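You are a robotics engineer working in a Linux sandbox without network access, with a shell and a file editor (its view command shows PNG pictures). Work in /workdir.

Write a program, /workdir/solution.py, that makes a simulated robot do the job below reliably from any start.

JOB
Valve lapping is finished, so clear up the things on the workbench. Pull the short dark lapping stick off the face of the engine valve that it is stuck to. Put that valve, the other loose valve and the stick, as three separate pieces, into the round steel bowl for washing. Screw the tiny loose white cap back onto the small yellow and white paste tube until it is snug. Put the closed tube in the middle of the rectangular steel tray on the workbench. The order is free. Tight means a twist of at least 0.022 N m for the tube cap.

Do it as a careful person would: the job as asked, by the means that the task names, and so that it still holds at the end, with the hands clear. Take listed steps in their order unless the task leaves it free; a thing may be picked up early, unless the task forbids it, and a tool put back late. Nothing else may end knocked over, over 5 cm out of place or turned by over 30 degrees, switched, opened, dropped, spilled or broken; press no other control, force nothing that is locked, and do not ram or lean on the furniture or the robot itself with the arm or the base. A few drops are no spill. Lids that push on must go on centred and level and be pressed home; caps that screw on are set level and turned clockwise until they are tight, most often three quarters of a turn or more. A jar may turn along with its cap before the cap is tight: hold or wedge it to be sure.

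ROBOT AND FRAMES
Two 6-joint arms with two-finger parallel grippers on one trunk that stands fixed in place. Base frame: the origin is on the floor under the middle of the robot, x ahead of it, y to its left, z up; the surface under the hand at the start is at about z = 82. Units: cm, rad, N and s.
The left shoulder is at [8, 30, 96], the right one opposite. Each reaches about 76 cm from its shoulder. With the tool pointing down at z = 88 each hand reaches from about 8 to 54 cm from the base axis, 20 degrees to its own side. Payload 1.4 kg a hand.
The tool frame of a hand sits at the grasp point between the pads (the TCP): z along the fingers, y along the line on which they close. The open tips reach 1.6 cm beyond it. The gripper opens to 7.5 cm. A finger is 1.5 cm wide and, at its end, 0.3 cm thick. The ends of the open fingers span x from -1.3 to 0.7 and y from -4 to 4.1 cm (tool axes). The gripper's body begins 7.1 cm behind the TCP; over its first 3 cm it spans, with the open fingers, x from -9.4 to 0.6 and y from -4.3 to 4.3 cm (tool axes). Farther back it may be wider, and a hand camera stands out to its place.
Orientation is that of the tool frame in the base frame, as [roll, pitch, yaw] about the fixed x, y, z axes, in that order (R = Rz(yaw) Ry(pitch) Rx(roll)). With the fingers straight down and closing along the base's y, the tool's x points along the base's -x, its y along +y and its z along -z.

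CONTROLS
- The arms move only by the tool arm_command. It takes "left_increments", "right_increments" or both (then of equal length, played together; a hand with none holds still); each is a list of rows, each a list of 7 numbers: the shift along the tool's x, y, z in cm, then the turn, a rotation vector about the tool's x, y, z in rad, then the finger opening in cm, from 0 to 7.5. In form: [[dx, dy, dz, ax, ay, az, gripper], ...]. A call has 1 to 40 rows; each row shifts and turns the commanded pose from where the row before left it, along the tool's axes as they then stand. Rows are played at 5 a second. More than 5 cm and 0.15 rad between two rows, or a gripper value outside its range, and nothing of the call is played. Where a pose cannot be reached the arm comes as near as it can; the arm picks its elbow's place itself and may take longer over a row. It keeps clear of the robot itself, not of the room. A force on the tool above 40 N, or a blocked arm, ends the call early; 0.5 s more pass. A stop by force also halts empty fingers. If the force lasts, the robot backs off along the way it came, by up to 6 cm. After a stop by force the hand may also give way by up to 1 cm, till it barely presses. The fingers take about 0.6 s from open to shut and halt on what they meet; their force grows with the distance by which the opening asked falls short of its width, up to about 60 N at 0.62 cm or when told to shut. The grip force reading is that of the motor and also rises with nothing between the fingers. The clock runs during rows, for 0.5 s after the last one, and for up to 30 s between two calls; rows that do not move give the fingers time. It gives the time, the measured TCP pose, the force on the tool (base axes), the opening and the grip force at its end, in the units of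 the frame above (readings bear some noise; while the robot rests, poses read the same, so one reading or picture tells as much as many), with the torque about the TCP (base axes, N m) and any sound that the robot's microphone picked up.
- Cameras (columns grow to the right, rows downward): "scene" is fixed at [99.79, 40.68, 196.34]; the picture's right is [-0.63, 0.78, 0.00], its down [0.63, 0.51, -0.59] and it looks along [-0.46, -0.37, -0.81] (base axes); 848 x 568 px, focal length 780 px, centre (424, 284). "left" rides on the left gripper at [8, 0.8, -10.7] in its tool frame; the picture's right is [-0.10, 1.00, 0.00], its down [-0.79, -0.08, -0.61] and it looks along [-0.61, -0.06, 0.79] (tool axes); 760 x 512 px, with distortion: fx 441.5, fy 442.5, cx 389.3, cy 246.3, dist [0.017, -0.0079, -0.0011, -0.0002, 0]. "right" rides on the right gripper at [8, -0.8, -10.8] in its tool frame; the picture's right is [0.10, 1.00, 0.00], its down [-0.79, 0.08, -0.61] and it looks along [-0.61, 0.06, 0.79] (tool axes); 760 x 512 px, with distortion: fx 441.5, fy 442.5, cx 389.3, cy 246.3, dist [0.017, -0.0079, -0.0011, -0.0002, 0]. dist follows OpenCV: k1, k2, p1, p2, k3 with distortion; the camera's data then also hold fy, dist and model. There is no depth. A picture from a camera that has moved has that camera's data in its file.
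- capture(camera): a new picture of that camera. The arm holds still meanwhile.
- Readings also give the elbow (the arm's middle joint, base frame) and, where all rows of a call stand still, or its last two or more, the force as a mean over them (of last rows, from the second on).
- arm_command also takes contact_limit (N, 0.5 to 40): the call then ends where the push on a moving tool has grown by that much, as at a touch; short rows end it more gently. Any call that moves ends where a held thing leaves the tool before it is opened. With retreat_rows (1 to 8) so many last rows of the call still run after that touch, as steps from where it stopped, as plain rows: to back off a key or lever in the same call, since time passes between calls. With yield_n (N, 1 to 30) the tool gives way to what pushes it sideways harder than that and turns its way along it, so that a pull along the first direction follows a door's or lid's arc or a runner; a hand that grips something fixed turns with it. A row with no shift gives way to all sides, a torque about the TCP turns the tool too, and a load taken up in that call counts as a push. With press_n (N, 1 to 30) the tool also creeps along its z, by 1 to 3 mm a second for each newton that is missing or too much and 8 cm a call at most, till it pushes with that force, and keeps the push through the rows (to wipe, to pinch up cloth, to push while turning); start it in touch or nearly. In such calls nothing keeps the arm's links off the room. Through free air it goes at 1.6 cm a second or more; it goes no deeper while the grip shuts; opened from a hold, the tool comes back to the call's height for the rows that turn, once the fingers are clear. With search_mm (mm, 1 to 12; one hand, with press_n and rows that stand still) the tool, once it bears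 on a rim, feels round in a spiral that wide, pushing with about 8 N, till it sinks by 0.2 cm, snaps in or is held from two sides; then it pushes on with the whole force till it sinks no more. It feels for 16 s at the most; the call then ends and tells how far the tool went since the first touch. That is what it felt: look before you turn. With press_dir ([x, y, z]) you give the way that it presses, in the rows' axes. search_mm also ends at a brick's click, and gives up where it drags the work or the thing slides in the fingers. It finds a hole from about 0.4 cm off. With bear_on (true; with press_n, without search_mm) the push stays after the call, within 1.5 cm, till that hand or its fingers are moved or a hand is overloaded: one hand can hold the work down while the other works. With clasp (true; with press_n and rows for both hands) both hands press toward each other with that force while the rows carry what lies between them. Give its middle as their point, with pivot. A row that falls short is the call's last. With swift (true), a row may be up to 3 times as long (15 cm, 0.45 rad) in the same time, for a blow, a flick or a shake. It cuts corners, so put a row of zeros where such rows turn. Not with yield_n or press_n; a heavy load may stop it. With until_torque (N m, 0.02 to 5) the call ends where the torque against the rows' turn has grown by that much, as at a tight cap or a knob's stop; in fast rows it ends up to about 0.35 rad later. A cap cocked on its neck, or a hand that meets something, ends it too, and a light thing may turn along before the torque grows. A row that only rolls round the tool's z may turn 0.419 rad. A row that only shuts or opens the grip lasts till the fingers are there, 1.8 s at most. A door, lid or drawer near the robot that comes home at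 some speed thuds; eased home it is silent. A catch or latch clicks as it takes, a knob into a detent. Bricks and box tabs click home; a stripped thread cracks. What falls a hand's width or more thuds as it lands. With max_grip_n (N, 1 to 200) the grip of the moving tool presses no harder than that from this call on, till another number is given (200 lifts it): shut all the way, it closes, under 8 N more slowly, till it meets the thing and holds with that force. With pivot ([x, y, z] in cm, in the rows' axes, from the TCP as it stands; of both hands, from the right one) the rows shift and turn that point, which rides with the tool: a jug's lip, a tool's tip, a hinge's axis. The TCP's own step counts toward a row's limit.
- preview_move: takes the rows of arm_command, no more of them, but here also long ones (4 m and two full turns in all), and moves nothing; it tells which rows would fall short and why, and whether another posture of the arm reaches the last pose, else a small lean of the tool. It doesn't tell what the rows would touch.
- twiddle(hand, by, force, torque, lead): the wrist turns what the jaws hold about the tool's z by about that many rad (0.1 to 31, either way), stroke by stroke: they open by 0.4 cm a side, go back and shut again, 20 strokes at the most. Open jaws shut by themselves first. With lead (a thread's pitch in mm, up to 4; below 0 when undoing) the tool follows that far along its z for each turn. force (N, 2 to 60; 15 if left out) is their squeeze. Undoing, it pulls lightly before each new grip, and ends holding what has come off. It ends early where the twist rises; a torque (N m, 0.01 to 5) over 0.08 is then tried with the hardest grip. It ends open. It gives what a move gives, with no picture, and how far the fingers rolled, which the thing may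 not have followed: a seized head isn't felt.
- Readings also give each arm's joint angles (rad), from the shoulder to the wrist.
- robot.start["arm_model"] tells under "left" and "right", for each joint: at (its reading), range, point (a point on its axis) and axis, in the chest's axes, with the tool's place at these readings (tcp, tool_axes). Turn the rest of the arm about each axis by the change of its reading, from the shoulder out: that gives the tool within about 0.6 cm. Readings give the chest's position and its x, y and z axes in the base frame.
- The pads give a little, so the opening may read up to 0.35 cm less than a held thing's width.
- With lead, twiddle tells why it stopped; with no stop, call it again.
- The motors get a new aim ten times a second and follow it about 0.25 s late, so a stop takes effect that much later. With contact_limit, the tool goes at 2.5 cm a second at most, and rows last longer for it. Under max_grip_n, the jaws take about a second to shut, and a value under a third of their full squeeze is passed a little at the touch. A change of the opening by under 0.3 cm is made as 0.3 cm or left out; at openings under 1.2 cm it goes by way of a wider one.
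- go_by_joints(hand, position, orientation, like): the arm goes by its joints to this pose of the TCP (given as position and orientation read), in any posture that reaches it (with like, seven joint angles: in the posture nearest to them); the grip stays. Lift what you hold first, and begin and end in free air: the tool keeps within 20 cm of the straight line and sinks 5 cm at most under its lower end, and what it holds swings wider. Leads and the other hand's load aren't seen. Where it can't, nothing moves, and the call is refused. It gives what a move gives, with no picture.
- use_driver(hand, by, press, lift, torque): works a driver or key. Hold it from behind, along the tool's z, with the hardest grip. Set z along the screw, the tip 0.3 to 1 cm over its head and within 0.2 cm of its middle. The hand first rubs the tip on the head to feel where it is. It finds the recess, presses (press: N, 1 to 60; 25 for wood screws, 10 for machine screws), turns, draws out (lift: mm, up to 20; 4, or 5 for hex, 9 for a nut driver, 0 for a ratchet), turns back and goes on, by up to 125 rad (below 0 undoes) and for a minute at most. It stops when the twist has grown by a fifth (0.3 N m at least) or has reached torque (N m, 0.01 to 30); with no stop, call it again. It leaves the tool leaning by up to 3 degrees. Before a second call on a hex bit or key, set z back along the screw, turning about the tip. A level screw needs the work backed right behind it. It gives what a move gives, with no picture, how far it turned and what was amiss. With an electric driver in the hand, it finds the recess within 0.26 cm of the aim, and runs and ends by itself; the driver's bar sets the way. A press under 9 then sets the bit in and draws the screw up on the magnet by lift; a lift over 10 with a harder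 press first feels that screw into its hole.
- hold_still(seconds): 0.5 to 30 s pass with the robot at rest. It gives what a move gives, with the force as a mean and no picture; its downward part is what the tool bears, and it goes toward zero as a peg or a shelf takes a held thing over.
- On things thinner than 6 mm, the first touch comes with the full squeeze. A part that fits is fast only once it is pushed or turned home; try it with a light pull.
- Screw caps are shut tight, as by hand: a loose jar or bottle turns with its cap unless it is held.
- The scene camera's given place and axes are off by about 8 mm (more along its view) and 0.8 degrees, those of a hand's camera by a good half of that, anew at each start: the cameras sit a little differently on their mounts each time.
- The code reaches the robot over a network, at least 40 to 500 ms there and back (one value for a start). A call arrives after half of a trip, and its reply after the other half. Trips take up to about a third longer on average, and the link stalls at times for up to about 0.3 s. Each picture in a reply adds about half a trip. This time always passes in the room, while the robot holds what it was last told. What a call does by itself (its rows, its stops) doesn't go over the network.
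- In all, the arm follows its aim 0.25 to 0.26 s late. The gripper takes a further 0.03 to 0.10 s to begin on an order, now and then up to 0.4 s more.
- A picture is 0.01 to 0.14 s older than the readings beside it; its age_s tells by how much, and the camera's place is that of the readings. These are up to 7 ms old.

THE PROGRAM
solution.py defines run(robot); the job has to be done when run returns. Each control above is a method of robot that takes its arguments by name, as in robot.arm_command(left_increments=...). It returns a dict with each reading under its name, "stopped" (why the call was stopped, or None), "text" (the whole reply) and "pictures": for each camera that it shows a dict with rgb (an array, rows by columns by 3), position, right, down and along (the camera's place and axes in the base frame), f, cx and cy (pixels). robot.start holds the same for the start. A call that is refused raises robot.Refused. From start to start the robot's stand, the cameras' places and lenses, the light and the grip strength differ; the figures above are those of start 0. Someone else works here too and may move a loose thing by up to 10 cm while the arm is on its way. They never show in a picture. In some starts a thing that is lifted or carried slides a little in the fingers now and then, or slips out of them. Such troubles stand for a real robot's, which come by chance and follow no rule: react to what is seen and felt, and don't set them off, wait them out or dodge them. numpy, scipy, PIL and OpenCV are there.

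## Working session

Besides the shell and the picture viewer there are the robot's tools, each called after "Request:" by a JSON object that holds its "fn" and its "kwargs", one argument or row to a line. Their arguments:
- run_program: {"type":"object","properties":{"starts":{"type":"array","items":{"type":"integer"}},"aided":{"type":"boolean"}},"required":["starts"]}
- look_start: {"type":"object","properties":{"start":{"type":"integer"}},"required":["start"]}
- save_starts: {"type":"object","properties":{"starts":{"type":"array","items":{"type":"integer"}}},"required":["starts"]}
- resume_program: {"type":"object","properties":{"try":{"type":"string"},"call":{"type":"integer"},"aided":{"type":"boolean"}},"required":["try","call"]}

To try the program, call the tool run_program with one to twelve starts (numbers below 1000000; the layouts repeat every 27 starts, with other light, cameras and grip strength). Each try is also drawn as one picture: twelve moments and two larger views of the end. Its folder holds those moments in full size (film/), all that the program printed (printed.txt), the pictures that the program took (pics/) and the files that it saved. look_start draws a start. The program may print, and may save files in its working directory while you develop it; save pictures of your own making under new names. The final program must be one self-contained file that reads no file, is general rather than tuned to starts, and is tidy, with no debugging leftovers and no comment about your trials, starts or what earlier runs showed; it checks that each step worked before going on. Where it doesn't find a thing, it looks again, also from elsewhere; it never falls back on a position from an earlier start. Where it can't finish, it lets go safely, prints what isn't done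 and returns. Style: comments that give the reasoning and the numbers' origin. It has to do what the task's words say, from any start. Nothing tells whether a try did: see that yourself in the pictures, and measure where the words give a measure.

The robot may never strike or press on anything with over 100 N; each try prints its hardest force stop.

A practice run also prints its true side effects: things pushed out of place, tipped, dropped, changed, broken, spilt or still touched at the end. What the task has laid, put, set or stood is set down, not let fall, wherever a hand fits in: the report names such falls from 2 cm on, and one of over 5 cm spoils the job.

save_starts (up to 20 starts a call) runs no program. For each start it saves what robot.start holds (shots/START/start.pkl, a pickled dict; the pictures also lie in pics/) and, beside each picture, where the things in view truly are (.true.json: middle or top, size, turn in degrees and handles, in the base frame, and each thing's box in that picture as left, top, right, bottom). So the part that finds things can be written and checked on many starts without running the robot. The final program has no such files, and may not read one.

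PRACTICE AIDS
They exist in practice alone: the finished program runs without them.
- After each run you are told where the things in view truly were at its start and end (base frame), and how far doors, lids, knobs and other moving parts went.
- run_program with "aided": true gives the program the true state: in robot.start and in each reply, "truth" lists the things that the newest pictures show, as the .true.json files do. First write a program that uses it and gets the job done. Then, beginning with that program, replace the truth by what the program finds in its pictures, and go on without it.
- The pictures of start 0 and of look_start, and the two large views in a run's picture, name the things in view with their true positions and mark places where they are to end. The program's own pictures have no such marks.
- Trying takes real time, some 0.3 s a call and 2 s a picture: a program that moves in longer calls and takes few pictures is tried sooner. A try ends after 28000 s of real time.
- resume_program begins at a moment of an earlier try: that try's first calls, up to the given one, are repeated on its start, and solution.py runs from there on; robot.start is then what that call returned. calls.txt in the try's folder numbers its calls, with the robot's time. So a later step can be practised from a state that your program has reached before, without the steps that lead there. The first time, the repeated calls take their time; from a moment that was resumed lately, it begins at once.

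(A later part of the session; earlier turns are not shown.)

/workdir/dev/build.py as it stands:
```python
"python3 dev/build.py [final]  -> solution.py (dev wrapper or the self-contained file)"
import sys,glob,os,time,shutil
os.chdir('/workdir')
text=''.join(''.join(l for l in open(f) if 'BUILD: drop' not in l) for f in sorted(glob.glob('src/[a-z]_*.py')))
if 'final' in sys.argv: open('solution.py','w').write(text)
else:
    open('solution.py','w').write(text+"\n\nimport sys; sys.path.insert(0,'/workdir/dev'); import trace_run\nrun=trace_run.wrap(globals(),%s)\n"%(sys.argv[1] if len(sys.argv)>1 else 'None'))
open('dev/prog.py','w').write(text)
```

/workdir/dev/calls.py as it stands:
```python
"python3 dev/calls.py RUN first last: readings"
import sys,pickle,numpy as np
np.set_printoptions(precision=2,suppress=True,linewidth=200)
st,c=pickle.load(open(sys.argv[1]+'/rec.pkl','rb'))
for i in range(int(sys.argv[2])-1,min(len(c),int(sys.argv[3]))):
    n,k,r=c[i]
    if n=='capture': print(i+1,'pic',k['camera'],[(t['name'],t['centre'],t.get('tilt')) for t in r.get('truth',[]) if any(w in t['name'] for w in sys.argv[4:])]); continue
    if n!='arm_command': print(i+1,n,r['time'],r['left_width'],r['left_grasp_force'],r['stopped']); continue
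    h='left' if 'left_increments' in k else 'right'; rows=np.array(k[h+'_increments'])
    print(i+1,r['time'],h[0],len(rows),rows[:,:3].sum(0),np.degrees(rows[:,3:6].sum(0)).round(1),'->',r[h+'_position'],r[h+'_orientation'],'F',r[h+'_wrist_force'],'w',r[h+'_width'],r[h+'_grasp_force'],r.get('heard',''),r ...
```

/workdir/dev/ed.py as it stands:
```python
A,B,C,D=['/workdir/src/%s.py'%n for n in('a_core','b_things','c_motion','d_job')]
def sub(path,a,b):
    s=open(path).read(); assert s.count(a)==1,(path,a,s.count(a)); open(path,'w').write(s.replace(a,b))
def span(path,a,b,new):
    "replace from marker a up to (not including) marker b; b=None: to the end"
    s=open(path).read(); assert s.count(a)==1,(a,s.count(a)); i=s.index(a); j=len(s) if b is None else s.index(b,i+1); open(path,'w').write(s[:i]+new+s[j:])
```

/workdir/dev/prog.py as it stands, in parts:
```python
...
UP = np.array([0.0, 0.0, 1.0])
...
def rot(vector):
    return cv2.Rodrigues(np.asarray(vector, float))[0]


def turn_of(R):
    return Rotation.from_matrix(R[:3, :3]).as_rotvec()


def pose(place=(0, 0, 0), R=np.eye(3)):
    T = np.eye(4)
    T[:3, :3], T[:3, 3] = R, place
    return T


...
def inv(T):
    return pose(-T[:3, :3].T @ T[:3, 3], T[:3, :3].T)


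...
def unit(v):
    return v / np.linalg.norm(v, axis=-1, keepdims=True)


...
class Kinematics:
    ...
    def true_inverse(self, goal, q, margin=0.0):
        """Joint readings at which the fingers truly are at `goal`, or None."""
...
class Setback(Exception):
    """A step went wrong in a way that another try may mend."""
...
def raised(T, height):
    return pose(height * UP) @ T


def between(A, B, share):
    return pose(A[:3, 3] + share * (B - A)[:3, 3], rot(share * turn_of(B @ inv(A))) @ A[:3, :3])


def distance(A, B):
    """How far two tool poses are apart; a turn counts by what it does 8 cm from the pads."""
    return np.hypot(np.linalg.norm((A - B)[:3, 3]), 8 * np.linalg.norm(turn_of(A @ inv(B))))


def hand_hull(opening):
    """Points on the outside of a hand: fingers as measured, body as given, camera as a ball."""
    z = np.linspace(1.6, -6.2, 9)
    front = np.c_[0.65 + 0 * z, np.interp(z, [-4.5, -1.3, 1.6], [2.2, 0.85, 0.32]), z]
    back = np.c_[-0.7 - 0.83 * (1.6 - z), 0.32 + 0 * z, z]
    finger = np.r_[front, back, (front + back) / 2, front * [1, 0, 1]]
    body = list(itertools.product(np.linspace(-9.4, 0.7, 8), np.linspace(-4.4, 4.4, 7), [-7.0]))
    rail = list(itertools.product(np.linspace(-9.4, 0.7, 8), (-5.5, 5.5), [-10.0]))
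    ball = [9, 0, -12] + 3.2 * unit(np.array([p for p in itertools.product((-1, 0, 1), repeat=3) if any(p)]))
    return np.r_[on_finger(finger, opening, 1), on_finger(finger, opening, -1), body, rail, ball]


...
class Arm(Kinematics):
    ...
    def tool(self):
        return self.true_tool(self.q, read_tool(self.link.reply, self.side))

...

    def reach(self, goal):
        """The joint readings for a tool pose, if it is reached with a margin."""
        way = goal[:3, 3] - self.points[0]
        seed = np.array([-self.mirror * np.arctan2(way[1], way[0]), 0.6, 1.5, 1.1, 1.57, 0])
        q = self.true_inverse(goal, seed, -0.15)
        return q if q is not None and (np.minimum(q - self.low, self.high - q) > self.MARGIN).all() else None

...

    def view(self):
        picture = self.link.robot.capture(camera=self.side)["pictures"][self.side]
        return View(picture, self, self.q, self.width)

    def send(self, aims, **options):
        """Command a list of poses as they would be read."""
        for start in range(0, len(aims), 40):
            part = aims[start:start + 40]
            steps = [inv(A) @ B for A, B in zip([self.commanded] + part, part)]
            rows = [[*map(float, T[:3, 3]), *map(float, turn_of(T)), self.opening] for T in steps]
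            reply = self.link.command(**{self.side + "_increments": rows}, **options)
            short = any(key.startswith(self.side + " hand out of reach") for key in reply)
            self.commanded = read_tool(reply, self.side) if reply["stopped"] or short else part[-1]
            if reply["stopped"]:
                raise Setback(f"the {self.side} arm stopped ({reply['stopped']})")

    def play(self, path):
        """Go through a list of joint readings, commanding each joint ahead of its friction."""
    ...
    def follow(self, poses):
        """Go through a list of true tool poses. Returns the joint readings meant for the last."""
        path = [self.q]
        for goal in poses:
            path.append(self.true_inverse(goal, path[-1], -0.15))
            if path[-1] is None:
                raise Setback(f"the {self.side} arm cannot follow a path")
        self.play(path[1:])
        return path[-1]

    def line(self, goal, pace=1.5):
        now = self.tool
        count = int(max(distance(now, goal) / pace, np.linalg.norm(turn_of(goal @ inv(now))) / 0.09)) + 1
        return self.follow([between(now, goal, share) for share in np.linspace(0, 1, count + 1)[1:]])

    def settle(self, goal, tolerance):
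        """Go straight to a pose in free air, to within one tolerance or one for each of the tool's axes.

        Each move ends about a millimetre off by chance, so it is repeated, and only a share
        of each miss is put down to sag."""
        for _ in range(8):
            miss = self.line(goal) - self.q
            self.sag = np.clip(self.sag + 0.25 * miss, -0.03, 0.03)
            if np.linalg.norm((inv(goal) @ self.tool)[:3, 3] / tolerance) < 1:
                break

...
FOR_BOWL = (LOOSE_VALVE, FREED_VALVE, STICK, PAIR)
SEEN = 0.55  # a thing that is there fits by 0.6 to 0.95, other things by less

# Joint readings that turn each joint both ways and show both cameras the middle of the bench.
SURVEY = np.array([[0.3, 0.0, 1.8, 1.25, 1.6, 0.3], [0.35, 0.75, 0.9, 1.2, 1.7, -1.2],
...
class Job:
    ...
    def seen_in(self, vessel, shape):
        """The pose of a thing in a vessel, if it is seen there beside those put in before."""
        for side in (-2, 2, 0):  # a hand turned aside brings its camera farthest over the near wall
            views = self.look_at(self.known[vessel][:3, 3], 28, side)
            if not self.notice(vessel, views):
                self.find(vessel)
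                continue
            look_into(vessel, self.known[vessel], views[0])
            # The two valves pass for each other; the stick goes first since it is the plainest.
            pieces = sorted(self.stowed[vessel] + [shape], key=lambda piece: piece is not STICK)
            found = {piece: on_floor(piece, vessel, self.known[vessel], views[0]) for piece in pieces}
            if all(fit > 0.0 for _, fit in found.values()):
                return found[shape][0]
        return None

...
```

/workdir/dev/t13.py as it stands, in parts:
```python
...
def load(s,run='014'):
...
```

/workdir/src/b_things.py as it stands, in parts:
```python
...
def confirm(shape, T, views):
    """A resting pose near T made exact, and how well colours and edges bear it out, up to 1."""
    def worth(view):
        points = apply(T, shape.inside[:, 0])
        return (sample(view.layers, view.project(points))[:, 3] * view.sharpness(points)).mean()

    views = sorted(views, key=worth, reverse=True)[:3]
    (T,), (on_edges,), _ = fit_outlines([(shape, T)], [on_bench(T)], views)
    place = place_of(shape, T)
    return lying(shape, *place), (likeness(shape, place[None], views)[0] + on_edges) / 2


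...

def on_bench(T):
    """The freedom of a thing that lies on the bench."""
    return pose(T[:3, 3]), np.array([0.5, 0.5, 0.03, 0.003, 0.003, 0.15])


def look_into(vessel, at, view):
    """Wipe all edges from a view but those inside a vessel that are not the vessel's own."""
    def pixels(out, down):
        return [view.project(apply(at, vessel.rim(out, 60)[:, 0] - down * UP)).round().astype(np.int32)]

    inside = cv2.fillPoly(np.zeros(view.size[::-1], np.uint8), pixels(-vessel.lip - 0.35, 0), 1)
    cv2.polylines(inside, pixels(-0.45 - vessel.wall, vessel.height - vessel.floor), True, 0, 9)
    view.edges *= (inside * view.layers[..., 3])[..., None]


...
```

```bash
cd /workdir; cat > /tmp/e.py <<'E'
import sys; sys.path.insert(0,'/workdir/dev')
from ed import *
sub(B,"[on_bench(T)]","[on_bench(shape, T)]")
span(B,"def on_bench(T):","def look_into",'''def on_bench(shape, T):
    """The freedom of a thing that lies on the bench. Only a vessel is large enough for its
    size in the picture to show an error in the camera's height."""
    height = 0.25 if isinstance(shape, Vessel) else 0.03
    return pose(T[:3, 3]), np.array([0.5, 0.5, height, 0.003, 0.003, 0.15])


''')
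span(C,"    def reach(self, goal):","    def view(self):",'''    def spare(self, q):
        """How far each joint is inside its margins."""
        return np.minimum(q - self.low, self.high - q) - self.MARGIN

    def reach(self, goal):
        """The joint readings for a tool pose, if it is reached with a margin."""
        way = goal[:3, 3] - self.points[0]
        seed = np.array([-self.mirror * np.arctan2(way[1], way[0]), 0.6, 1.5, 1.1, 1.57, 0])
        q = self.true_inverse(goal, seed, -0.15)
        return q if q is not None and self.spare(q).min() > 0 else None

    def tipped(self, tool, tilt):
        """The tool turned outward about the TCP, which bends the elbow and eases the wrist."""
        across = unit(np.cross(tool[:3, 3] - self.points[0], UP))
        return pose(tool[:3, 3], rot(tilt * across) @ tool[:3, :3])

    def above(self, goal, height, back=0.0):
        """A reachable pose over a goal and `back` along the fingers, tipped if need be."""
        for tilt in (0, 0.12, 0.25, 0.4):
            over = self.tipped(raised(goal, height), tilt) @ pose([0, 0, -back])
            if self.reach(over) is not None:
                return over
        return None

    def posture(self, goal, near):
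        """The joint readings for a pose on a path, tipped as little as elbow and wrist allow."""
        seed = np.clip(near, self.low + self.MARGIN, self.high - self.MARGIN)
        for tilt in np.arange(0, 0.6, 0.015):
            q = self.true_inverse(self.tipped(goal, tilt), seed, -0.15)
            if q is not None and self.spare(q)[2:4].min() > -0.03:
                return q
        raise Setback(f"the {self.side} arm cannot follow a path")

''')
span(C,"        path = [self.q]\n        for goal in poses:","        self.play(path[1:])",'''        path = [self.q]
        for goal in poses:
            path.append(self.posture(goal, path[-1]))
''')
span(C,"    def line(self, goal, pace=1.5):","    def settle",'''    def line(self, goal, pace=1.5):
        return self.follow(way_to(self.tool, goal, pace, 0.09))

''')
sub(C,'''        """Command a list of poses as they would be read."""
''','''        """Command a list of poses as they would be read, in rows under 5 cm and 0.15 rad."""
        aims = [T for A, B in zip([self.commanded] + aims, aims) for T in way_to(A, B, 4.8, 0.145)]
''')
sub(C,'''def between(A, B, share):
    return pose(A[:3, 3] + share * (B - A)[:3, 3], rot(share * turn_of(B @ inv(A))) @ A[:3, :3])


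''','')
sub(C,'''def hand_hull(opening):''','''def way_to(A, B, pace, turn_pace):
    """Poses in even steps from just after A up to B."""
    turn = turn_of(B @ inv(A))
    count = int(max(distance(A, B) / pace, np.linalg.norm(turn) / turn_pace)) + 1
    return [pose(A[:3, 3] + share * (B - A)[:3, 3], rot(share * turn) @ A[:3, :3])
            for share in np.linspace(0, 1, count + 1)[1:]]


def hand_hull(opening):''')
sub(D,"if all(fit > 0.0 for _, fit in found.values()):","if all(fit > SEEN_IN for _, fit in found.values()):")
sub(D,'''SEEN = 0.55  # a thing that is there fits by 0.6 to 0.95, other things by less
''','''SEEN = 0.55  # a thing that is there fits by 0.6 to 0.95, other things by less
SEEN_IN = 0.37  # in a vessel its edges score 0.44 to 0.65, and bare steel 0.33 at most
''')
E
python3 /tmp/e.py; grep -n "between(" src/*; python3 dev/build.py; python3 -c "import sys; sys.path.insert(0,'dev'); import prog"
```

```text
(no output)
```

Request:
{"fn": "run_program", "kwargs": {
  "starts": [1,12,13,14,15,16],
  "aided": true
}}

```text
start 1: the program ran to its end; ended at 488 s after 210 calls; force stops 0; side effects: none; picture: runs/024_start1/film.png
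truly, at the start (base frame, cm): intake valve middle [51.9, 5.4, 83.5], turned -90.0 degrees; steel wash bowl middle [63.0, 18.0, 85.0], turned -90.0 degrees; exhaust valve middle [47.9, 15.2, 82.6], turned 148.0 degrees; lapping stick middle [45.9, 8.2, 82.9], turned -90.0 degrees; valve paste tube middle [45.0, -16.1, 82.9], turned 90.0 degrees; small steel tray middle [61.0, -22.0, 84.0], turned -90.0 degrees; wire brush middle [42.4, -48.6, 82.8], turned -90.0 degrees; tube cap middle [45.0, 0.0, 82.4], turned -90.0 degrees; paint brush middle [65.0, -48.0, 82.7], turned -70.0 degrees; cotton rag middle [67.8, 57.6, 82.1], its own corners [[57.0, 68.3, 82.2], [57.1, 46.7, 82.2], [78.9, 46.8, 82.1], [78.5, 68.8, 82.2]], 98% lying open
truly, at the end (base frame, cm): intake valve middle [62.5, 15.8, 83.1], turned -99.0 degrees; steel wash bowl middle [63.0, 18.0, 85.0], turned -90.0 degrees; exhaust valve middle [63.1, 20.3, 83.1], turned -113.0 degrees; lapping stick middle [62.8, 18.7, 83.1], turned -107.0 degrees; valve paste tube middle [61.5, -22.4, 83.1], turned -90.0 degrees; small steel tray middle [61.0, -22.0, 84.0], turned -90.0 degrees; wire brush middle [42.4, -48.6, 82.8], turned -90.0 degrees; tube cap middle [62.1, -19.5, 83.2], turned 166.0 degrees; right workbench drawer middle [49.7, -31.8, 67.0], slid to 0.0 (shut 0.0, open 32.0); left workbench drawer middle [49.7, 26.7, 67.0], slid to 0.0 (shut 0.0, open 32.0); paint brush middle [65.0, -48.0, 82.7], turned -70.0 degrees
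truly, parts that move: left workbench drawer slides from 0 (shut) to 320 (open) mm: 0 at the start, 0 to 0 on the way, 0 at the end; right workbench drawer slides from 0 (shut) to 320 (open) mm: 0 at the start, 0 to 0 on the way, 0 at the end
The job is done.

start 12: the program ran to its end; ended at 456 s after 196 calls; force stops 0; side effects: none; picture: runs/024_start12/film.png
truly, at the start (base frame, cm): intake valve middle [51.9, 15.4, 83.5], turned -90.0 degrees; steel wash bowl middle [63.0, 28.0, 85.0], turned -90.0 degrees; exhaust valve middle [47.9, 25.2, 82.6], turned 148.0 degrees; lapping stick middle [45.9, 18.2, 82.9], turned -90.0 degrees; valve paste tube middle [45.0, -6.1, 82.9], turned 90.0 degrees; small steel tray middle [61.0, -12.0, 84.0], turned -90.0 degrees; wire brush middle [42.4, -38.6, 82.8], turned -90.0 degrees; tube cap middle [45.0, 10.0, 82.4], turned -90.0 degrees; paint brush middle [65.0, -38.0, 82.7], turned -70.0 degrees
truly, at the end (base frame, cm): intake valve middle [63.1, 25.6, 83.1], turned -84.0 degrees; steel wash bowl middle [63.0, 27.8, 85.0], turned -90.0 degrees; exhaust valve middle [63.3, 30.0, 83.0], turned -54.0 degrees; lapping stick middle [63.6, 27.4, 83.2], turned 73.0 degrees; valve paste tube middle [61.2, -11.8, 83.1], turned 114.0 degrees; small steel tray middle [60.8, -12.1, 84.0], turned -90.0 degrees; wire brush middle [42.4, -38.6, 82.8], turned -90.0 degrees; right workbench drawer middle [49.7, -21.8, 67.0], slid to 0.0 (shut 0.0, open 32.0); tube cap middle [61.9, -14.7, 83.2], turned -147.0 degrees; paint brush middle [65.0, -38.0, 82.7], turned -70.0 degrees
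truly, parts that move: left workbench drawer slides from 0 (shut) to 320 (open) mm: 0 at the start, 0 to 0 on the way, 0 at the end; right workbench drawer slides from 0 (shut) to 320 (open) mm: 0 at the start, 0 to 0 on the way, 0 at the end
The job is done.

start 13: the program ran to its end; ended at 590 s after 244 calls; force stops 0; side effects: none; picture: runs/024_start13/film.png
truly, at the start (base frame, cm): intake valve middle [46.9, 10.4, 83.5], turned -90.0 degrees; steel wash bowl middle [58.0, 23.0, 85.0], turned -90.0 degrees; exhaust valve middle [42.9, 20.2, 82.6], turned 148.0 degrees; lapping stick middle [40.9, 13.2, 82.9], turned -90.0 degrees; valve paste tube middle [40.0, -11.1, 82.9], turned 90.0 degrees; small steel tray middle [56.0, -17.0, 84.0], turned -90.0 degrees; wire brush middle [37.4, -43.6, 82.8], turned -90.0 degrees; paint brush middle [60.0, -43.0, 82.7], turned -70.0 degrees; tube cap middle [40.0, 5.0, 82.4], turned -90.0 degrees; cotton rag middle [62.8, 62.6, 82.1], its own corners [[52.0, 73.3, 82.2], [52.1, 51.7, 82.2], [73.9, 51.8, 82.1], [73.5, 73.8, 82.2]], 98% lying open
truly, at the end (base frame, cm): intake valve middle [58.0, 20.8, 83.1], turned -96.0 degrees; steel wash bowl middle [58.0, 23.0, 85.0], turned -90.0 degrees; exhaust valve middle [58.9, 24.7, 83.0], turned -64.0 degrees; lapping stick middle [58.6, 23.1, 83.2], turned -92.0 degrees; valve paste tube middle [56.2, -17.4, 83.1], turned -80.0 degrees; small steel tray middle [56.0, -17.0, 84.0], turned -90.0 degrees; wire brush middle [37.4, -43.6, 82.8], turned -90.0 degrees; tube cap middle [56.2, -14.5, 83.2], turned 122.0 degrees; right workbench drawer middle [44.7, -26.8, 67.0], slid to 0.0 (shut 0.0, open 32.0); paint brush middle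 [60.0, -43.0, 82.7], turned -70.0 degrees
truly, parts that move: left workbench drawer slides from 0 (shut) to 320 (open) mm: 0 at the start, 0 to 0 on the way, 0 at the end; right workbench drawer slides from 0 (shut) to 320 (open) mm: 0 at the start, 0 to 0 on the way, 0 at the end
Setback: the left arm stopped (stopped in row 21 (left hand): the held thing left the tool; the commanded pose is now the measured one).
Setback: the left arm stopped (stopped in row 21 (left hand): the held thing left the tool; the commanded pose is now the measured one).
The job is done.

start 14: the program ran to its end; ended at 576 s after 254 calls; force stops 0; side effects: none; picture: runs/024_start14/film.png
truly, at the start (base frame, cm): intake valve middle [51.9, 10.4, 83.5], turned -90.0 degrees; steel wash bowl middle [63.0, 23.0, 85.0], turned -90.0 degrees; exhaust valve middle [47.9, 20.2, 82.6], turned 148.0 degrees; lapping stick middle [45.9, 13.2, 82.9], turned -90.0 degrees; valve paste tube middle [45.0, -11.1, 82.9], turned 90.0 degrees; small steel tray middle [61.0, -17.0, 84.0], turned -90.0 degrees; wire brush middle [42.4, -43.6, 82.8], turned -90.0 degrees; tube cap middle [45.0, 5.0, 82.4], turned -90.0 degrees; paint brush middle [65.0, -43.0, 82.7], turned -70.0 degrees; cotton rag middle [67.8, 62.6, 82.1], its own corners [[57.0, 73.3, 82.2], [57.1, 51.7, 82.2], [78.9, 51.8, 82.1], [78.5, 73.8, 82.2]], 98% lying open
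truly, at the end (base frame, cm): intake valve middle [62.8, 20.2, 83.1], turned -89.0 degrees; steel wash bowl middle [63.0, 22.5, 85.0], turned -90.0 degrees; exhaust valve middle [63.5, 24.8, 83.1], turned 56.0 degrees; lapping stick middle [63.1, 22.7, 83.2], turned -94.0 degrees; valve paste tube middle [62.0, -17.5, 83.1], turned -64.0 degrees; small steel tray middle [61.3, -17.1, 84.0], turned -92.0 degrees; wire brush middle [42.4, -43.6, 82.8], turned -90.0 degrees; right workbench drawer middle [49.7, -26.8, 67.0], slid to 0.0 (shut 0.0, open 32.0); tube cap middle [61.2, -14.7, 83.2], turned 124.0 degrees; left workbench drawer middle [49.7, 31.7, 67.0], slid to 0.0 (shut 0.0, open 32.0); paint brush middle [65.0, -43.0, 82.7], turned -70.0 degrees
truly, parts that move: left workbench drawer slides from 0 (shut) to 320 (open) mm: 0 at the start, 0 to 0 on the way, 0 at the end; right workbench drawer slides from 0 (shut) to 320 (open) mm: 0 at the start, 0 to 0 on the way, 0 at the end
Setback: the right arm stopped (stopped in row 1 (right hand): the held thing left the tool; the commanded pose is now the measured one).
Setback: the left arm stopped (stopped in row 21 (left hand): the held thing left the tool; the commanded pose is now the measured one).
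The job is done.

start 15: the program ran to its end; ended at 448 s after 190 calls; force stops 0; side effects: none; picture: runs/024_start15/film.png
truly, at the start (base frame, cm): intake valve middle [46.9, 5.4, 83.5], turned -90.0 degrees; steel wash bowl middle [58.0, 18.0, 85.0], turned -90.0 degrees; exhaust valve middle [42.9, 15.2, 82.6], turned 148.0 degrees; lapping stick middle [40.9, 8.2, 82.9], turned -90.0 degrees; valve paste tube middle [40.0, -16.1, 82.9], turned 90.0 degrees; small steel tray middle [56.0, -22.0, 84.0], turned -90.0 degrees; wire brush middle [37.4, -48.6, 82.8], turned -90.0 degrees; paint brush middle [60.0, -48.0, 82.7], turned -70.0 degrees; tube cap middle [40.0, 0.0, 82.4], turned -90.0 degrees; cotton rag middle [62.8, 57.6, 82.1], its own corners [[52.0, 68.3, 82.2], [52.1, 46.7, 82.2], [73.9, 46.8, 82.1], [73.5, 68.8, 82.2]], 98% lying open
truly, at the end (base frame, cm): intake valve middle [57.6, 15.9, 83.1], turned -101.0 degrees; steel wash bowl middle [58.0, 18.0, 85.0], turned -90.0 degrees; exhaust valve middle [58.5, 20.1, 83.1], turned -138.0 degrees; lapping stick middle [57.9, 17.7, 83.2], turned -77.0 degrees; valve paste tube middle [56.2, -22.5, 83.1], turned -68.0 degrees; small steel tray middle [56.0, -22.0, 84.0], turned -90.0 degrees; wire brush middle [37.4, -48.6, 82.8], turned -90.0 degrees; tube cap middle [55.6, -19.6, 83.2], turned 172.0 degrees; right workbench drawer middle [44.7, -31.8, 67.0], slid to 0.0 (shut 0.0, open 32.0); paint brush middle [60.0, -48.0, 82.7], turned -70.0 degrees
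truly, parts that move: left workbench drawer slides from 0 (shut) to 320 (open) mm: 0 at the start, 0 to 0 on the way, 0 at the end; right workbench drawer slides from 0 (shut) to 320 (open) mm: 0 at the start, 0 to 0 on the way, 0 at the end
The job is done.

start 16: the program ran to its end; ended at 532 s after 219 calls; force stops 0; side effects: none; picture: runs/024_start16/film.png
truly, at the start (base frame, cm): intake valve middle [51.9, 5.4, 83.5], turned -90.0 degrees; steel wash bowl middle [63.0, 18.0, 85.0], turned -90.0 degrees; exhaust valve middle [47.9, 15.2, 82.6], turned 148.0 degrees; lapping stick middle [45.9, 8.2, 82.9], turned -90.0 degrees; valve paste tube middle [45.0, -16.1, 82.9], turned 90.0 degrees; small steel tray middle [61.0, -22.0, 84.0], turned -90.0 degrees; wire brush middle [42.4, -48.6, 82.8], turned -90.0 degrees; tube cap middle [45.0, 0.0, 82.4], turned -90.0 degrees; paint brush middle [65.0, -48.0, 82.7], turned -70.0 degrees; cotton rag middle [67.8, 57.6, 82.1], its own corners [[57.0, 68.3, 82.2], [57.1, 46.7, 82.2], [78.9, 46.8, 82.1], [78.5, 68.8, 82.2]], 98% lying open
truly, at the end (base frame, cm): intake valve middle [63.1, 15.8, 83.1], turned -101.0 degrees; steel wash bowl middle [63.0, 18.0, 85.0], turned -90.0 degrees; exhaust valve middle [63.7, 20.1, 83.0], turned -65.0 degrees; lapping stick middle [63.0, 18.1, 83.2], turned -95.0 degrees; valve paste tube middle [61.0, -22.3, 83.1], turned -82.0 degrees; small steel tray middle [61.0, -22.0, 84.0], turned -90.0 degrees; wire brush middle [42.4, -48.6, 82.8], turned -90.0 degrees; tube cap middle [61.1, -19.3, 83.2], turned 178.0 degrees; right workbench drawer middle [49.7, -31.8, 67.0], slid to 0.0 (shut 0.0, open 32.0); left workbench drawer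 middle [49.7, 26.7, 67.0], slid to 0.0 (shut 0.0, open 32.0); paint brush middle [65.0, -48.0, 82.7], turned -70.0 degrees
truly, parts that move: left workbench drawer slides from 0 (shut) to 320 (open) mm: 0 at the start, 0 to 0 on the way, 0 at the end; right workbench drawer slides from 0 (shut) to 320 (open) mm: 0 at the start, 0 to 0 on the way, 0 at the end
The job is done.
```

```bash
cd /workdir; sed -n '/start_cap/,/stow right/p' runs/024_start13/log.txt | cut -c1-210 | grep -v "^.*fingers left w 2"; echo; grep -n -B8 -A6 "STOP" runs/024_start14/log.txt | cut -c1-200 | head -60
```

```text
118   318s start_cap 
119   319s    settle left [33.16  3.86 98.32] miss [-0.08 -0.02  0.12] [0.4 0.1 0. ] q [ 0.73  0.26  1.51  1.07  1.48 -0.16] [1]
121   319s    measure cap in left [-0.02 -0.01  1.77] x[-0.    0.02 -1.  ] fit 0.91 | tube in right [1.69 0.15 0.78] x[ 1.   -0.01 -0.05] fit 0.69 | cap on tube [ 1.89  0.27 -0.12] tilt 1.7 e [ 0.11 -0.1  -0.12
122   323s    settle left [33.56  3.48 97.27] miss [-0.18  0.    0.09] [ 0.   0.1 -0.1] q [ 0.74  0.26  1.56  1.01  1.51 -0.15] [1]
124   323s    measure cap in left [-0.06  0.04  1.73] x[-0.01  0.01 -1.  ] fit 0.89 | tube in right [1.7  0.14 0.77] x[ 1.   -0.01 -0.05] fit 0.68 | cap on tube [ 0.73  0.14 -0.01] tilt 0.5 e [ 0.13 -0.05 -0.1 
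125   327s    move_cap -175>-125 h 0.60 at [ 0.74 -0.06  0.1 ] F [-3.59 -2.14  0.05] Tz 0.048 [1]
126   328s    settle left [33.61  3.36 96.98] miss [-0.09 -0.04 -0.02] [0.1 0.1 0. ] q [0.63 0.26 1.6  0.98 1.47 0.63] [1]
127   330s    move_cap -125>-125 h -1.10 at [-0.29  0.11  0.07] F [-0.63  0.49 -4.46] Tz 0.060 [1]
128   335s    move_cap -125>-260 h -0.90 at [-0.36 -0.08  0.12] F [-0.11  4.23 -0.97] Tz -0.040 [1]
129   337s    move_cap -260>-260 h 0.90 at [-0.16 -0.03 -0.08] F [1.1  3.54 3.32] Tz 0.046 [1]
132   341s    move_cap -260>-260 h 1.20 at [ 1.37 -0.13 -0.01] F [-0.93 -0.77  1.58] Tz 0.008 [1]
133   345s    move_cap -260>-175 h 1.20 at [ 1.17  0.03 -0.14] F [ 3.84 -1.73 -0.95] Tz 0.043 [1]
133   345s tighten_cap 
134   346s    settle left [33.5   3.78 97.99] miss [ 0.01  0.01 -0.03] [-0.   0.  -0.1] q [ 0.72  0.28  1.51  1.06  1.49 -0.17] [1]
136   346s    measure tube in right [1.82 0.14 0.57] x[ 1.   -0.01 -0.05] fit 0.70 | cap in right [1.52 0.14 0.68] x[ 1.   -0.01 -0.06] fit 0.92 | cap on tube [-0.31 -0.01 -0.09] tilt 0.6 e [ 0.    0.22 -0.16] 
137   351s    move_cap -175>-125 h 1.20 at [ 1.31 -0.12  0.02] F [-0.48 -1.12  0.74] Tz 0.062 [1]
141   355s    settle left [33.68  3.49 96.64] miss [-0.01  0.12  0.06] [0.1 0.2 0.2] q [0.62 0.27 1.6  1.   1.46 0.62] [4]
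142   357s    fingers left w 1.40 [1]
142   357s    holds cap [-0.19  0.    1.88] [ 0.01 -0.   -1.  ] tip z 94.78
143   362s    move_cap -125>-260 h -0.61 at [-0.34 -0.11  0.02] F [0.51 4.78 0.17] Tz -0.053 [1]
145   366s    move_cap -260>-260 h 1.20 at [1.2  0.04 0.07] F [ 0.77 -0.95  1.64] Tz -0.022 [1]
146   369s    move_cap -260>-175 h 1.20 at [1.15 0.15 0.02] F [-3.4   0.45 -0.81] Tz 0.065 [1]
148   369s    measure tube in right [1.84 0.12 0.53] x[ 1.   -0.   -0.05] fit 0.65 | cap in right [1.43 0.13 0.65] x[ 1.   -0.01 -0.05] fit 0.91 | cap on tube [-0.41 -0.01 -0.1 ] tilt 0.4 e [ 0.07  0.22 -0.23] 
149   374s    move_cap -175>-125 h 1.20 at [1.28 0.02 0.27] F [-4.45 -2.72 -0.33] Tz 0.047 [1]
150   375s    settle left [33.84  3.41 96.35] miss [-0.02 -0.07 -0.01] [0.3 0.  0. ] q [0.62 0.28 1.6  0.97 1.45 0.62] [1]
151   377s    fingers left w 1.43 [1]
151   377s    holds cap [0.02 0.   1.64] [-0.  0. -1.] tip z 94.33
152   382s    move_cap -125>-260 h -0.71 at [-0.63  0.09  0.06] F [ 0.96 -1.36  0.62] Tz 0.007 [1]
154   385s    move_cap -260>-260 h 1.20 at [ 1.2  -0.01 -0.01] F [-0.24  1.13  1.5 ] Tz 0.012 [1]
155   389s    move_cap -260>-175 h 1.20 at [ 1.15  0.06 -0.08] F [ 5.12 -1.32  1.17] Tz 0.040 [1]
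157   389s    measure tube in right [1.85 0.12 0.51] x[ 1.    0.   -0.05] fit 0.68 | cap in right [1.37 0.12 0.63] x[ 1.   -0.01 -0.04] fit 0.87 | cap on tube [-0.49 -0.01 -0.1 ] tilt 1.2 e [ 0.12  0.22 -0.27] 
158   394s    move_cap -175>-125 h 1.20 at [1.19 0.11 0.03] F [-1.75 -2.06 -0.48] Tz 0.047 [1]
160   396s    settle left [33.9   3.36 96.19] miss [-0.02 -0.01 -0.17] [-0.1  0.3 -0.1] q [0.62 0.28 1.62 0.95 1.43 0.61] [2]
161   399s    fingers left w 1.40 [1]
161   399s    holds cap [0.08 0.   1.88] [-0.   -0.01 -1.  ] tip z 94.39
162   404s    move_cap -125>-260 h -0.79 at [-0.47  0.07  0.06] F [0.23 3.09 0.6 ] Tz -0.089 [1]
164   407s    move_cap -260>-260 h 1.20 at [ 1.35 -0.01  0.04] F [-0.36 -1.58  1.89] Tz -0.015 [1]
165   411s    move_cap -260>-175 h 1.20 at [ 1.24  0.13 -0.01] F [ 0.23 -0.5  -0.39] Tz 0.077 [1]
167   411s    measure tube in right [1.88 0.11 0.4 ] x[ 1.   -0.   -0.07] fit 0.76 | cap in right [1.3  0.12 0.55] x[ 1.   -0.01 -0.06] fit 0.84 | cap on tube [-0.59 -0.01 -0.12] tilt 0.7 e [ 0.11  0.24 -0.3 ] 
168   415s    move_cap -175>-125 h 1.20 at [1.37 0.04 0.09] F [-1.65 -1.51  0.28] Tz 0.081 [1]
169   416s    settle left [33.94  3.23 96.07] miss [-0.03  0.    0.15] [ 0.  -0.4 -0.1] q [0.63 0.28 1.6  0.97 1.46 0.61] [1]
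170   419s    fingers left w 1.40 [1]
170   419s    holds cap [-0.03  0.    1.92] [-0. -0. -1.] tip z 94.30
171   424s    STOP stopped in row 21 (left hand): the held thing left the tool; the commanded pose is now the measured one
171   424s   SETBACK in tighten_cap the left arm stopped (stopped in row 21 (left hand): the held thing left the tool; the commanded pose is now the measured one)
173   427s recover 
173   427s close_tube 
173   427s take right tube
180   440s    settle right [34.46  1.96 93.94] miss [-0.   -0.11 -0.33] [-0.6 -0.2 -0. ] q [0.45 0.75 1.55 1.02 0.41 1.44] [5]
181   444s tighten_cap 
184   447s    settle left [33.48  3.83 97.95] miss [ 0.19  0.16 -0.17] [ 0.1  0.  -0. ] q [ 0.71  0.27  1.54  1.03  1.46 -0.19] [3]
186   447s    measure tube in right [1.86 0.2  0.4 ] x[ 1.    0.02 -0.08] fit 0.68 | cap in right [1.28 0.2  0.56] x[ 1.    0.01 -0.06] fit 0.90 | cap on tube [-0.59 -0.01 -0.11] tilt 1.2 e [ 0.03  0.03 -0.29] 
187   452s    move_cap -175>-125 h 1.20 at [ 1.35 -0.15  0.17] F [-4.81 -2.94  0.33] Tz 0.062 [1]
189   454s    settle left [33.93  3.37 95.99] miss [-0.03  0.09  0.07] [-0.   0.   0.1] q [0.61 0.29 1.61 0.97 1.41 0.58] [2]
190   456s    fingers left w 1.40 [1]
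190   456s    holds cap [-0.06  0.    1.94] [ 0.  0. -1.] tip z 94.22
191   461s    STOP stopped in row 21 (left hand): the held thing left the tool; the commanded pose is now the measured one
191   461s   SETBACK in tighten_cap the left arm stopped (stopped in row 21 (left hand): the held thing left the tool; the commanded pose is now the measured one)
193   464s recover 
193   464s lay_on_bench right -10
195   477s set_down right T[ 36.78 -10.14  83.77] x[-1.  0.  0.] 4.50
199   481s    settle right [ 36.78 -10.14  84.77] miss [ 0.09 -0.08 -0.17] [-0.6 -0.4 -0.1] q [0.53 0.62 1.56 0.96 1.56 0.58] [4]
201   484s    fingers right w 3.77 [1]
203   486s close_tube 
203   486s take right tube
205   487s    search tube [ 39.56 -10.2    3.1 ] 0.73 [0]
206   492s    settle right [ 37.16 -10.1   86.18] miss [-0.07 -0.11 -0.16] [-0.1 -0.4 -0.2] q [0.52 0.6  1.53 1.   1.55 0.61] [1]
209   498s    fingers right w 2.62 [1]
209   498s    holds tube [1.83 0.   0.76] [ 1.    0.   -0.06] tip z 82.20
212   505s    settle right [34.71  1.78 94.12] miss [ 0.08 -0.22 -0.33] [-1.1 -0.2 -0.1] q [0.44 0.77 1.51 1.07 0.41 1.4 ] [1]
213   509s tighten_cap 
214   510s    settle left [33.56  3.75 97.92] miss [-0.19 -0.14 -0.11] [0.2 0.3 0. ] q [ 0.72  0.27  1.53  1.03  1.45 -0.18] [1]
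216   510s    measure tube in right [1.88 0.12 0.56] x[ 1.   -0.   -0.06] fit 0.67 | cap in right [1.35 0.13 0.67] x[ 1.   -0.01 -0.06] fit 0.92 | cap on tube [-0.54 -0.01 -0.08] tilt 0.5 e [ 0.03  0.04 -0.2 ] 
217   515s    move_cap -175>-125 h 1.20 at [1.35 0.13 0.23] F [-4.76 -3.3   0.3 ] Tz 0.049 [1]
220   518s    settle left [34.05  3.14 96.22] miss [-0.03 -0.1  -0.04] [ 0.1  0.1 -0.1] q [0.62 0.29 1.6  0.96 1.42 0.59] [3]
221   520s    fingers left w 1.43 [1]
221   520s    holds cap [-0.2   0.    1.67] [ 0.01  0.   -1.  ] tip z 94.18
222   525s    move_cap -125>-260 h -0.84 at [-0.59  0.3   0.12] F [ 0.73  4.67 -0.74] Tz -0.064 [1]
224   528s    move_cap -260>-260 h 1.20 at [1.26 0.14 0.04] F [-0.63 -3.02  3.1 ] Tz -0.073 [1]
225   532s    move_cap -260>-175 h 1.20 at [ 1.15  0.23 -0.04] F [ 2.5  -1.   -0.15] Tz 0.074 [1]
227   532s    measure tube in right [1.9  0.12 0.59] x[ 1.   -0.   -0.06] fit 0.69 | cap in right [1.35 0.12 0.63] x[ 1.   -0.01 -0.07] fit 0.91 | cap on tube [-0.55  0.   -0.  ] tilt 0.8 e [ 0.17  0.16 -0.23] 
229   537s stow right tube tray

114-130   308s    fingers right w 3.77 [1]
115-132   310s find tube
116-132   310s look_at [37.88 -2.98 82.59] 23
117-134   313s    search tube [39.06 -3.2  -3.1 ] 0.79 [0]
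118-136   319s    search tube [39.1  -3.09 -3.11] 0.76 [0]
119-137   323s    settle right [36.7  -3.17 86.18] miss [ 0.03  0.13 -0.03] [ 0.1 -0.1  0.1] q [0.62 0.76 1.27 1.17 1.55 0.67] [1]
120-140   328s    fingers right w 2.69 [1]
121-140   328s    holds tube [1.93 0.   0.86] [ 1.   -0.   -0.05] tip z 82.30
122:142   331s    STOP stopped in row 1 (right hand): the held thing left the tool; the commanded pose is now the measured one
123-142   331s   SETBACK in close_tube the right arm stopped (stopped in row 1 (right hand): the held thing left the tool; the commanded pose is now the measured one)
124-142   331s recover 
125-142   331s close_tube 
126-142   331s take left cap
127-142   331s take right tube
128-144   332s    search tube [39.89 -2.97  3.11] 0.78 [0]
--
172-196   433s    fingers left w 2.82 [1]
173-197   435s    move_cap -260>-260 h 1.20 at [ 1.24  0.19 -0.09] F [-0.69  0.3   2.3 ] Tz -0.009 [1]
174-198   439s    move_cap -260>-175 h 1.20 at [ 1.14  0.2  -0.2 ] F [ 8.04 -1.6   1.51] Tz 0.109 [1]
175-200   439s    measure tube in right [1.91 0.19 0.83] x[1.   0.02 0.02] fit 0.60 | cap in right [1.37 0.18 0.9 ] x[1.   0.02 0.03] fit 0.79 | cap on tube [-0.54 -0.01 -0.07] tilt 0.5 e [ 0.11  0.2 
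176-201   443s    move_cap -175>-125 h 1.20 at [1.39 0.01 0.01] F [-5.69 -3.78  0.16] Tz 0.048 [1]
177-202   444s    settle left [33.98  3.75 96.51] miss [-0.03  0.11 -0.04] [-0.1 -0.   0.2] q [0.66 0.21 1.69 0.81 1.42 0.56] [1]
178-203   446s    fingers left w 1.39 [1]
179-203   446s    holds cap [-0.2   0.    1.54] [ 0.01 -0.01 -1.  ] tip z 94.37
180:204   452s    STOP stopped in row 21 (left hand): the held thing left the tool; the commanded pose is now the measured one
181-204   452s   SETBACK in tighten_cap the left arm stopped (stopped in row 21 (left hand): the held thing left the tool; the commanded pose is now the measured one)
182-205   454s    fingers left w 2.79 [1]
183-206   456s recover 
184-206   456s lay_on_bench right -10
185-208   468s set_down right T[ 36.91 -10.13  84.03] x[-1.   0.   0.1] 4.50
186-210   470s    settle right [ 36.91 -10.13  85.03] miss [ 0.14 -0.03 -0.17] [-0.5 -0.1  0.1] q [0.46 0.72 1.42 1.16 1.51 0.54] [2]
```

```bash
cd /workdir; cat > dev/t46.py <<'E'
"calls in which a vessel truly moved"
import sys,pickle,glob,numpy as np
for f in sorted(glob.glob(sys.argv[1])):
    s,calls=pickle.load(open(f+'/rec.pkl','rb')); last={}; log=[l for l in open(f+'/log.txt') if l[:3].strip().isdigit()]
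    for i,(c,k,r) in enumerate(calls):
        for t in r.get('truth') or []:
            if t['name'] in('steel wash bowl','small steel tray'):
                p=np.array(t['centre']); o=last.get(t['name'])
                if o is not None and np.linalg.norm(p-o[0])>0.15:
                    print(f[5:],t['name'],(p-o[0]).round(1),'between calls',o[1]+1,i+1,[l[10:50].strip() for l in log if o[1]<=int(l[:3])<=i and l[11]!=' '])
                if o is None or np.linalg.norm(p-o[0])>0.15: last[t['name']]=(p,i)
                else: last[t['name']]=(o[0],i)
E
python3 dev/t46.py 'runs/02[24]*'
```

```text
022_start10 steel wash bowl [-0.2 -0.1  0. ] between calls 105 106 ['set_down left T[54.96 17.66 84.8 ] x[-0']
024_start12 steel wash bowl [ 0.  -0.2  0. ] between calls 38 39 []
024_start12 small steel tray [-0.2 -0.1  0. ] between calls 190 191 []
024_start14 steel wash bowl [ 0.  -0.5  0. ] between calls 82 83 []
024_start14 small steel tray [ 0.2 -0.1  0. ] between calls 122 123 []
```

```bash
cd /workdir; python3 - <<'E'
import pickle,numpy as np
for run,ns in (('024_start13',(170,171,172,191)),('024_start14',(141,142,204)),('022_start11',None),('022_start8',None)):
    s,c=pickle.load(open(f'runs/{run}/rec.pkl','rb'))
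    for n in ns or [i+1 for i,x in enumerate(c) if x[2].get('stopped')]:
        k,a,r=c[n-1]; rows=a.get('left_increments') or a.get('right_increments')
        print(run,n,len(rows),r['stopped'],r['left_width'],r['right_width'],r['left_grasp_force'],[ (t['name'],t['centre'],t['yaw']) for t in r['truth'] if 'tube' in t['name']], r.get('heard'))
E
sed -n '/^ 7[0-9] /,/^ 8[6-9] /p' runs/024_start14/log.txt | cut -c1-180; python3 dev/calls.py 024_start14 79 85 'steel wash bowl' 'lapping stick' | cut -c1-250
```

```text
024_start13 170 2 None 1.4 2.6 6.3 [('valve paste tube', [34.4, 2.6, 91.8], -58.0), ('tube cap', [33.8, 3.6, 94.6], 126.0)] None
024_start13 171 21 stopped in row 21 (left hand): the held thing left the tool; the commanded pose is now the measured one 0.0 2.58 43.8 [('valve paste tube', [34.6, 2.6, 91.6], -59.0), ('tube cap', [34.0, 3.6, 94.4], 123.0)] None
024_start13 172 2 None 2.81 2.58 0.1 [('valve paste tube', [34.6, 2.6, 91.6], -59.0), ('tube cap', [34.0, 3.6, 94.4], 123.0)] None
024_start13 191 21 stopped in row 21 (left hand): the held thing left the tool; the commanded pose is now the measured one 0.0 2.58 30.7 [('valve paste tube', [34.6, 2.9, 91.6], -59.0), ('tube cap', [34.1, 3.9, 94.3], 122.0)] None
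024_start14 141 4 None 1.39 2.79 11.8 [('valve paste tube', [37.6, -3.7, 83.6], -174.0), ('tube cap', [38.9, 29.2, 84.8], -58.0)] None
024_start14 142 22 stopped in row 1 (right hand): the held thing left the tool; the commanded pose is now the measured one 1.39 0.65 11.2 [('valve paste tube', [38.6, -3.6, 82.9], 7.0), ('tube cap', [38.9, 29.2, 84.8], -58.0)] None
024_start14 204 21 stopped in row 21 (left hand): the held thing left the tool; the commanded pose is now the measured one 0.0 2.58 9.1 [('valve paste tube', [34.9, 1.6, 92.3], -62.0), ('tube cap', [34.4, 2.8, 94.9], 120.0)] None
022_start11 174 21 stopped in row 17 (left hand): the held thing left the tool; the commanded pose is now the measured one 0.0 2.42 43.0 [('valve paste tube', [35.6, 1.6, 91.9], -64.0), ('tube cap', [35.1, 2.8, 94.6], -169.0)] None
022_start8 51 14 stopped in row 9 (left hand): the held thing left the tool; the commanded pose is now the measured one 0.0 7.51 45.8 [('valve paste tube', [40.0, -11.1, 82.9], 90.0), ('tube cap', [40.0, 5.0, 82.4], -90.0)] None
 71   173s set_down right T[37.02  3.23 83.86] x[-0.94  0.29  0.2 ] 4.50
 72   174s    settle right [37.02  3.23 84.86] miss [-0.07 -0.06  0.07] [-0.1 -0.2  0.1] q [0.65 1.08 0.79 1.45 1.39 1.02] [1]
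 74   176s    fingers right w 1.53 [1]
 76   178s stow left stick bowl 0.00
 76   178s take left stick
 76   178s put_into left bowl 0.00
 79   186s    search bowl [62.76 24.4   0.  ] 0.84 [0]
 79   186s set_down left T[62.68 24.13 84.76] x[-0.88  0.27 -0.39] 8.35
 81   190s    settle left [62.68 24.13 85.76] miss [ 0.05  0.05 -0.05] [ 0.4 -0.   0.2] q [ 0.24  1.14  0.6   0.93  1.89 -0.11] [2]
 83   193s    fingers left w 1.87 [1]
 85   195s seen_in bowl stick
 85   195s look_at [62.76 24.4  82.  ] 28 -2
 87   202s    search bowl [62.75 24.26  0.  ] 0.83 [0]Traceback (most recent call last):
  File "/workdir/dev/calls.py", line 4, in <module>
    st,c=pickle.load(open(sys.argv[1]+'/rec.pkl','rb'))
                     ~~~~^^^^^^^^^^^^^^^^^^^^^^^^^^^^^
FileNotFoundError: [Errno 2] No such file or directory: '024_start14/rec.pkl'
```

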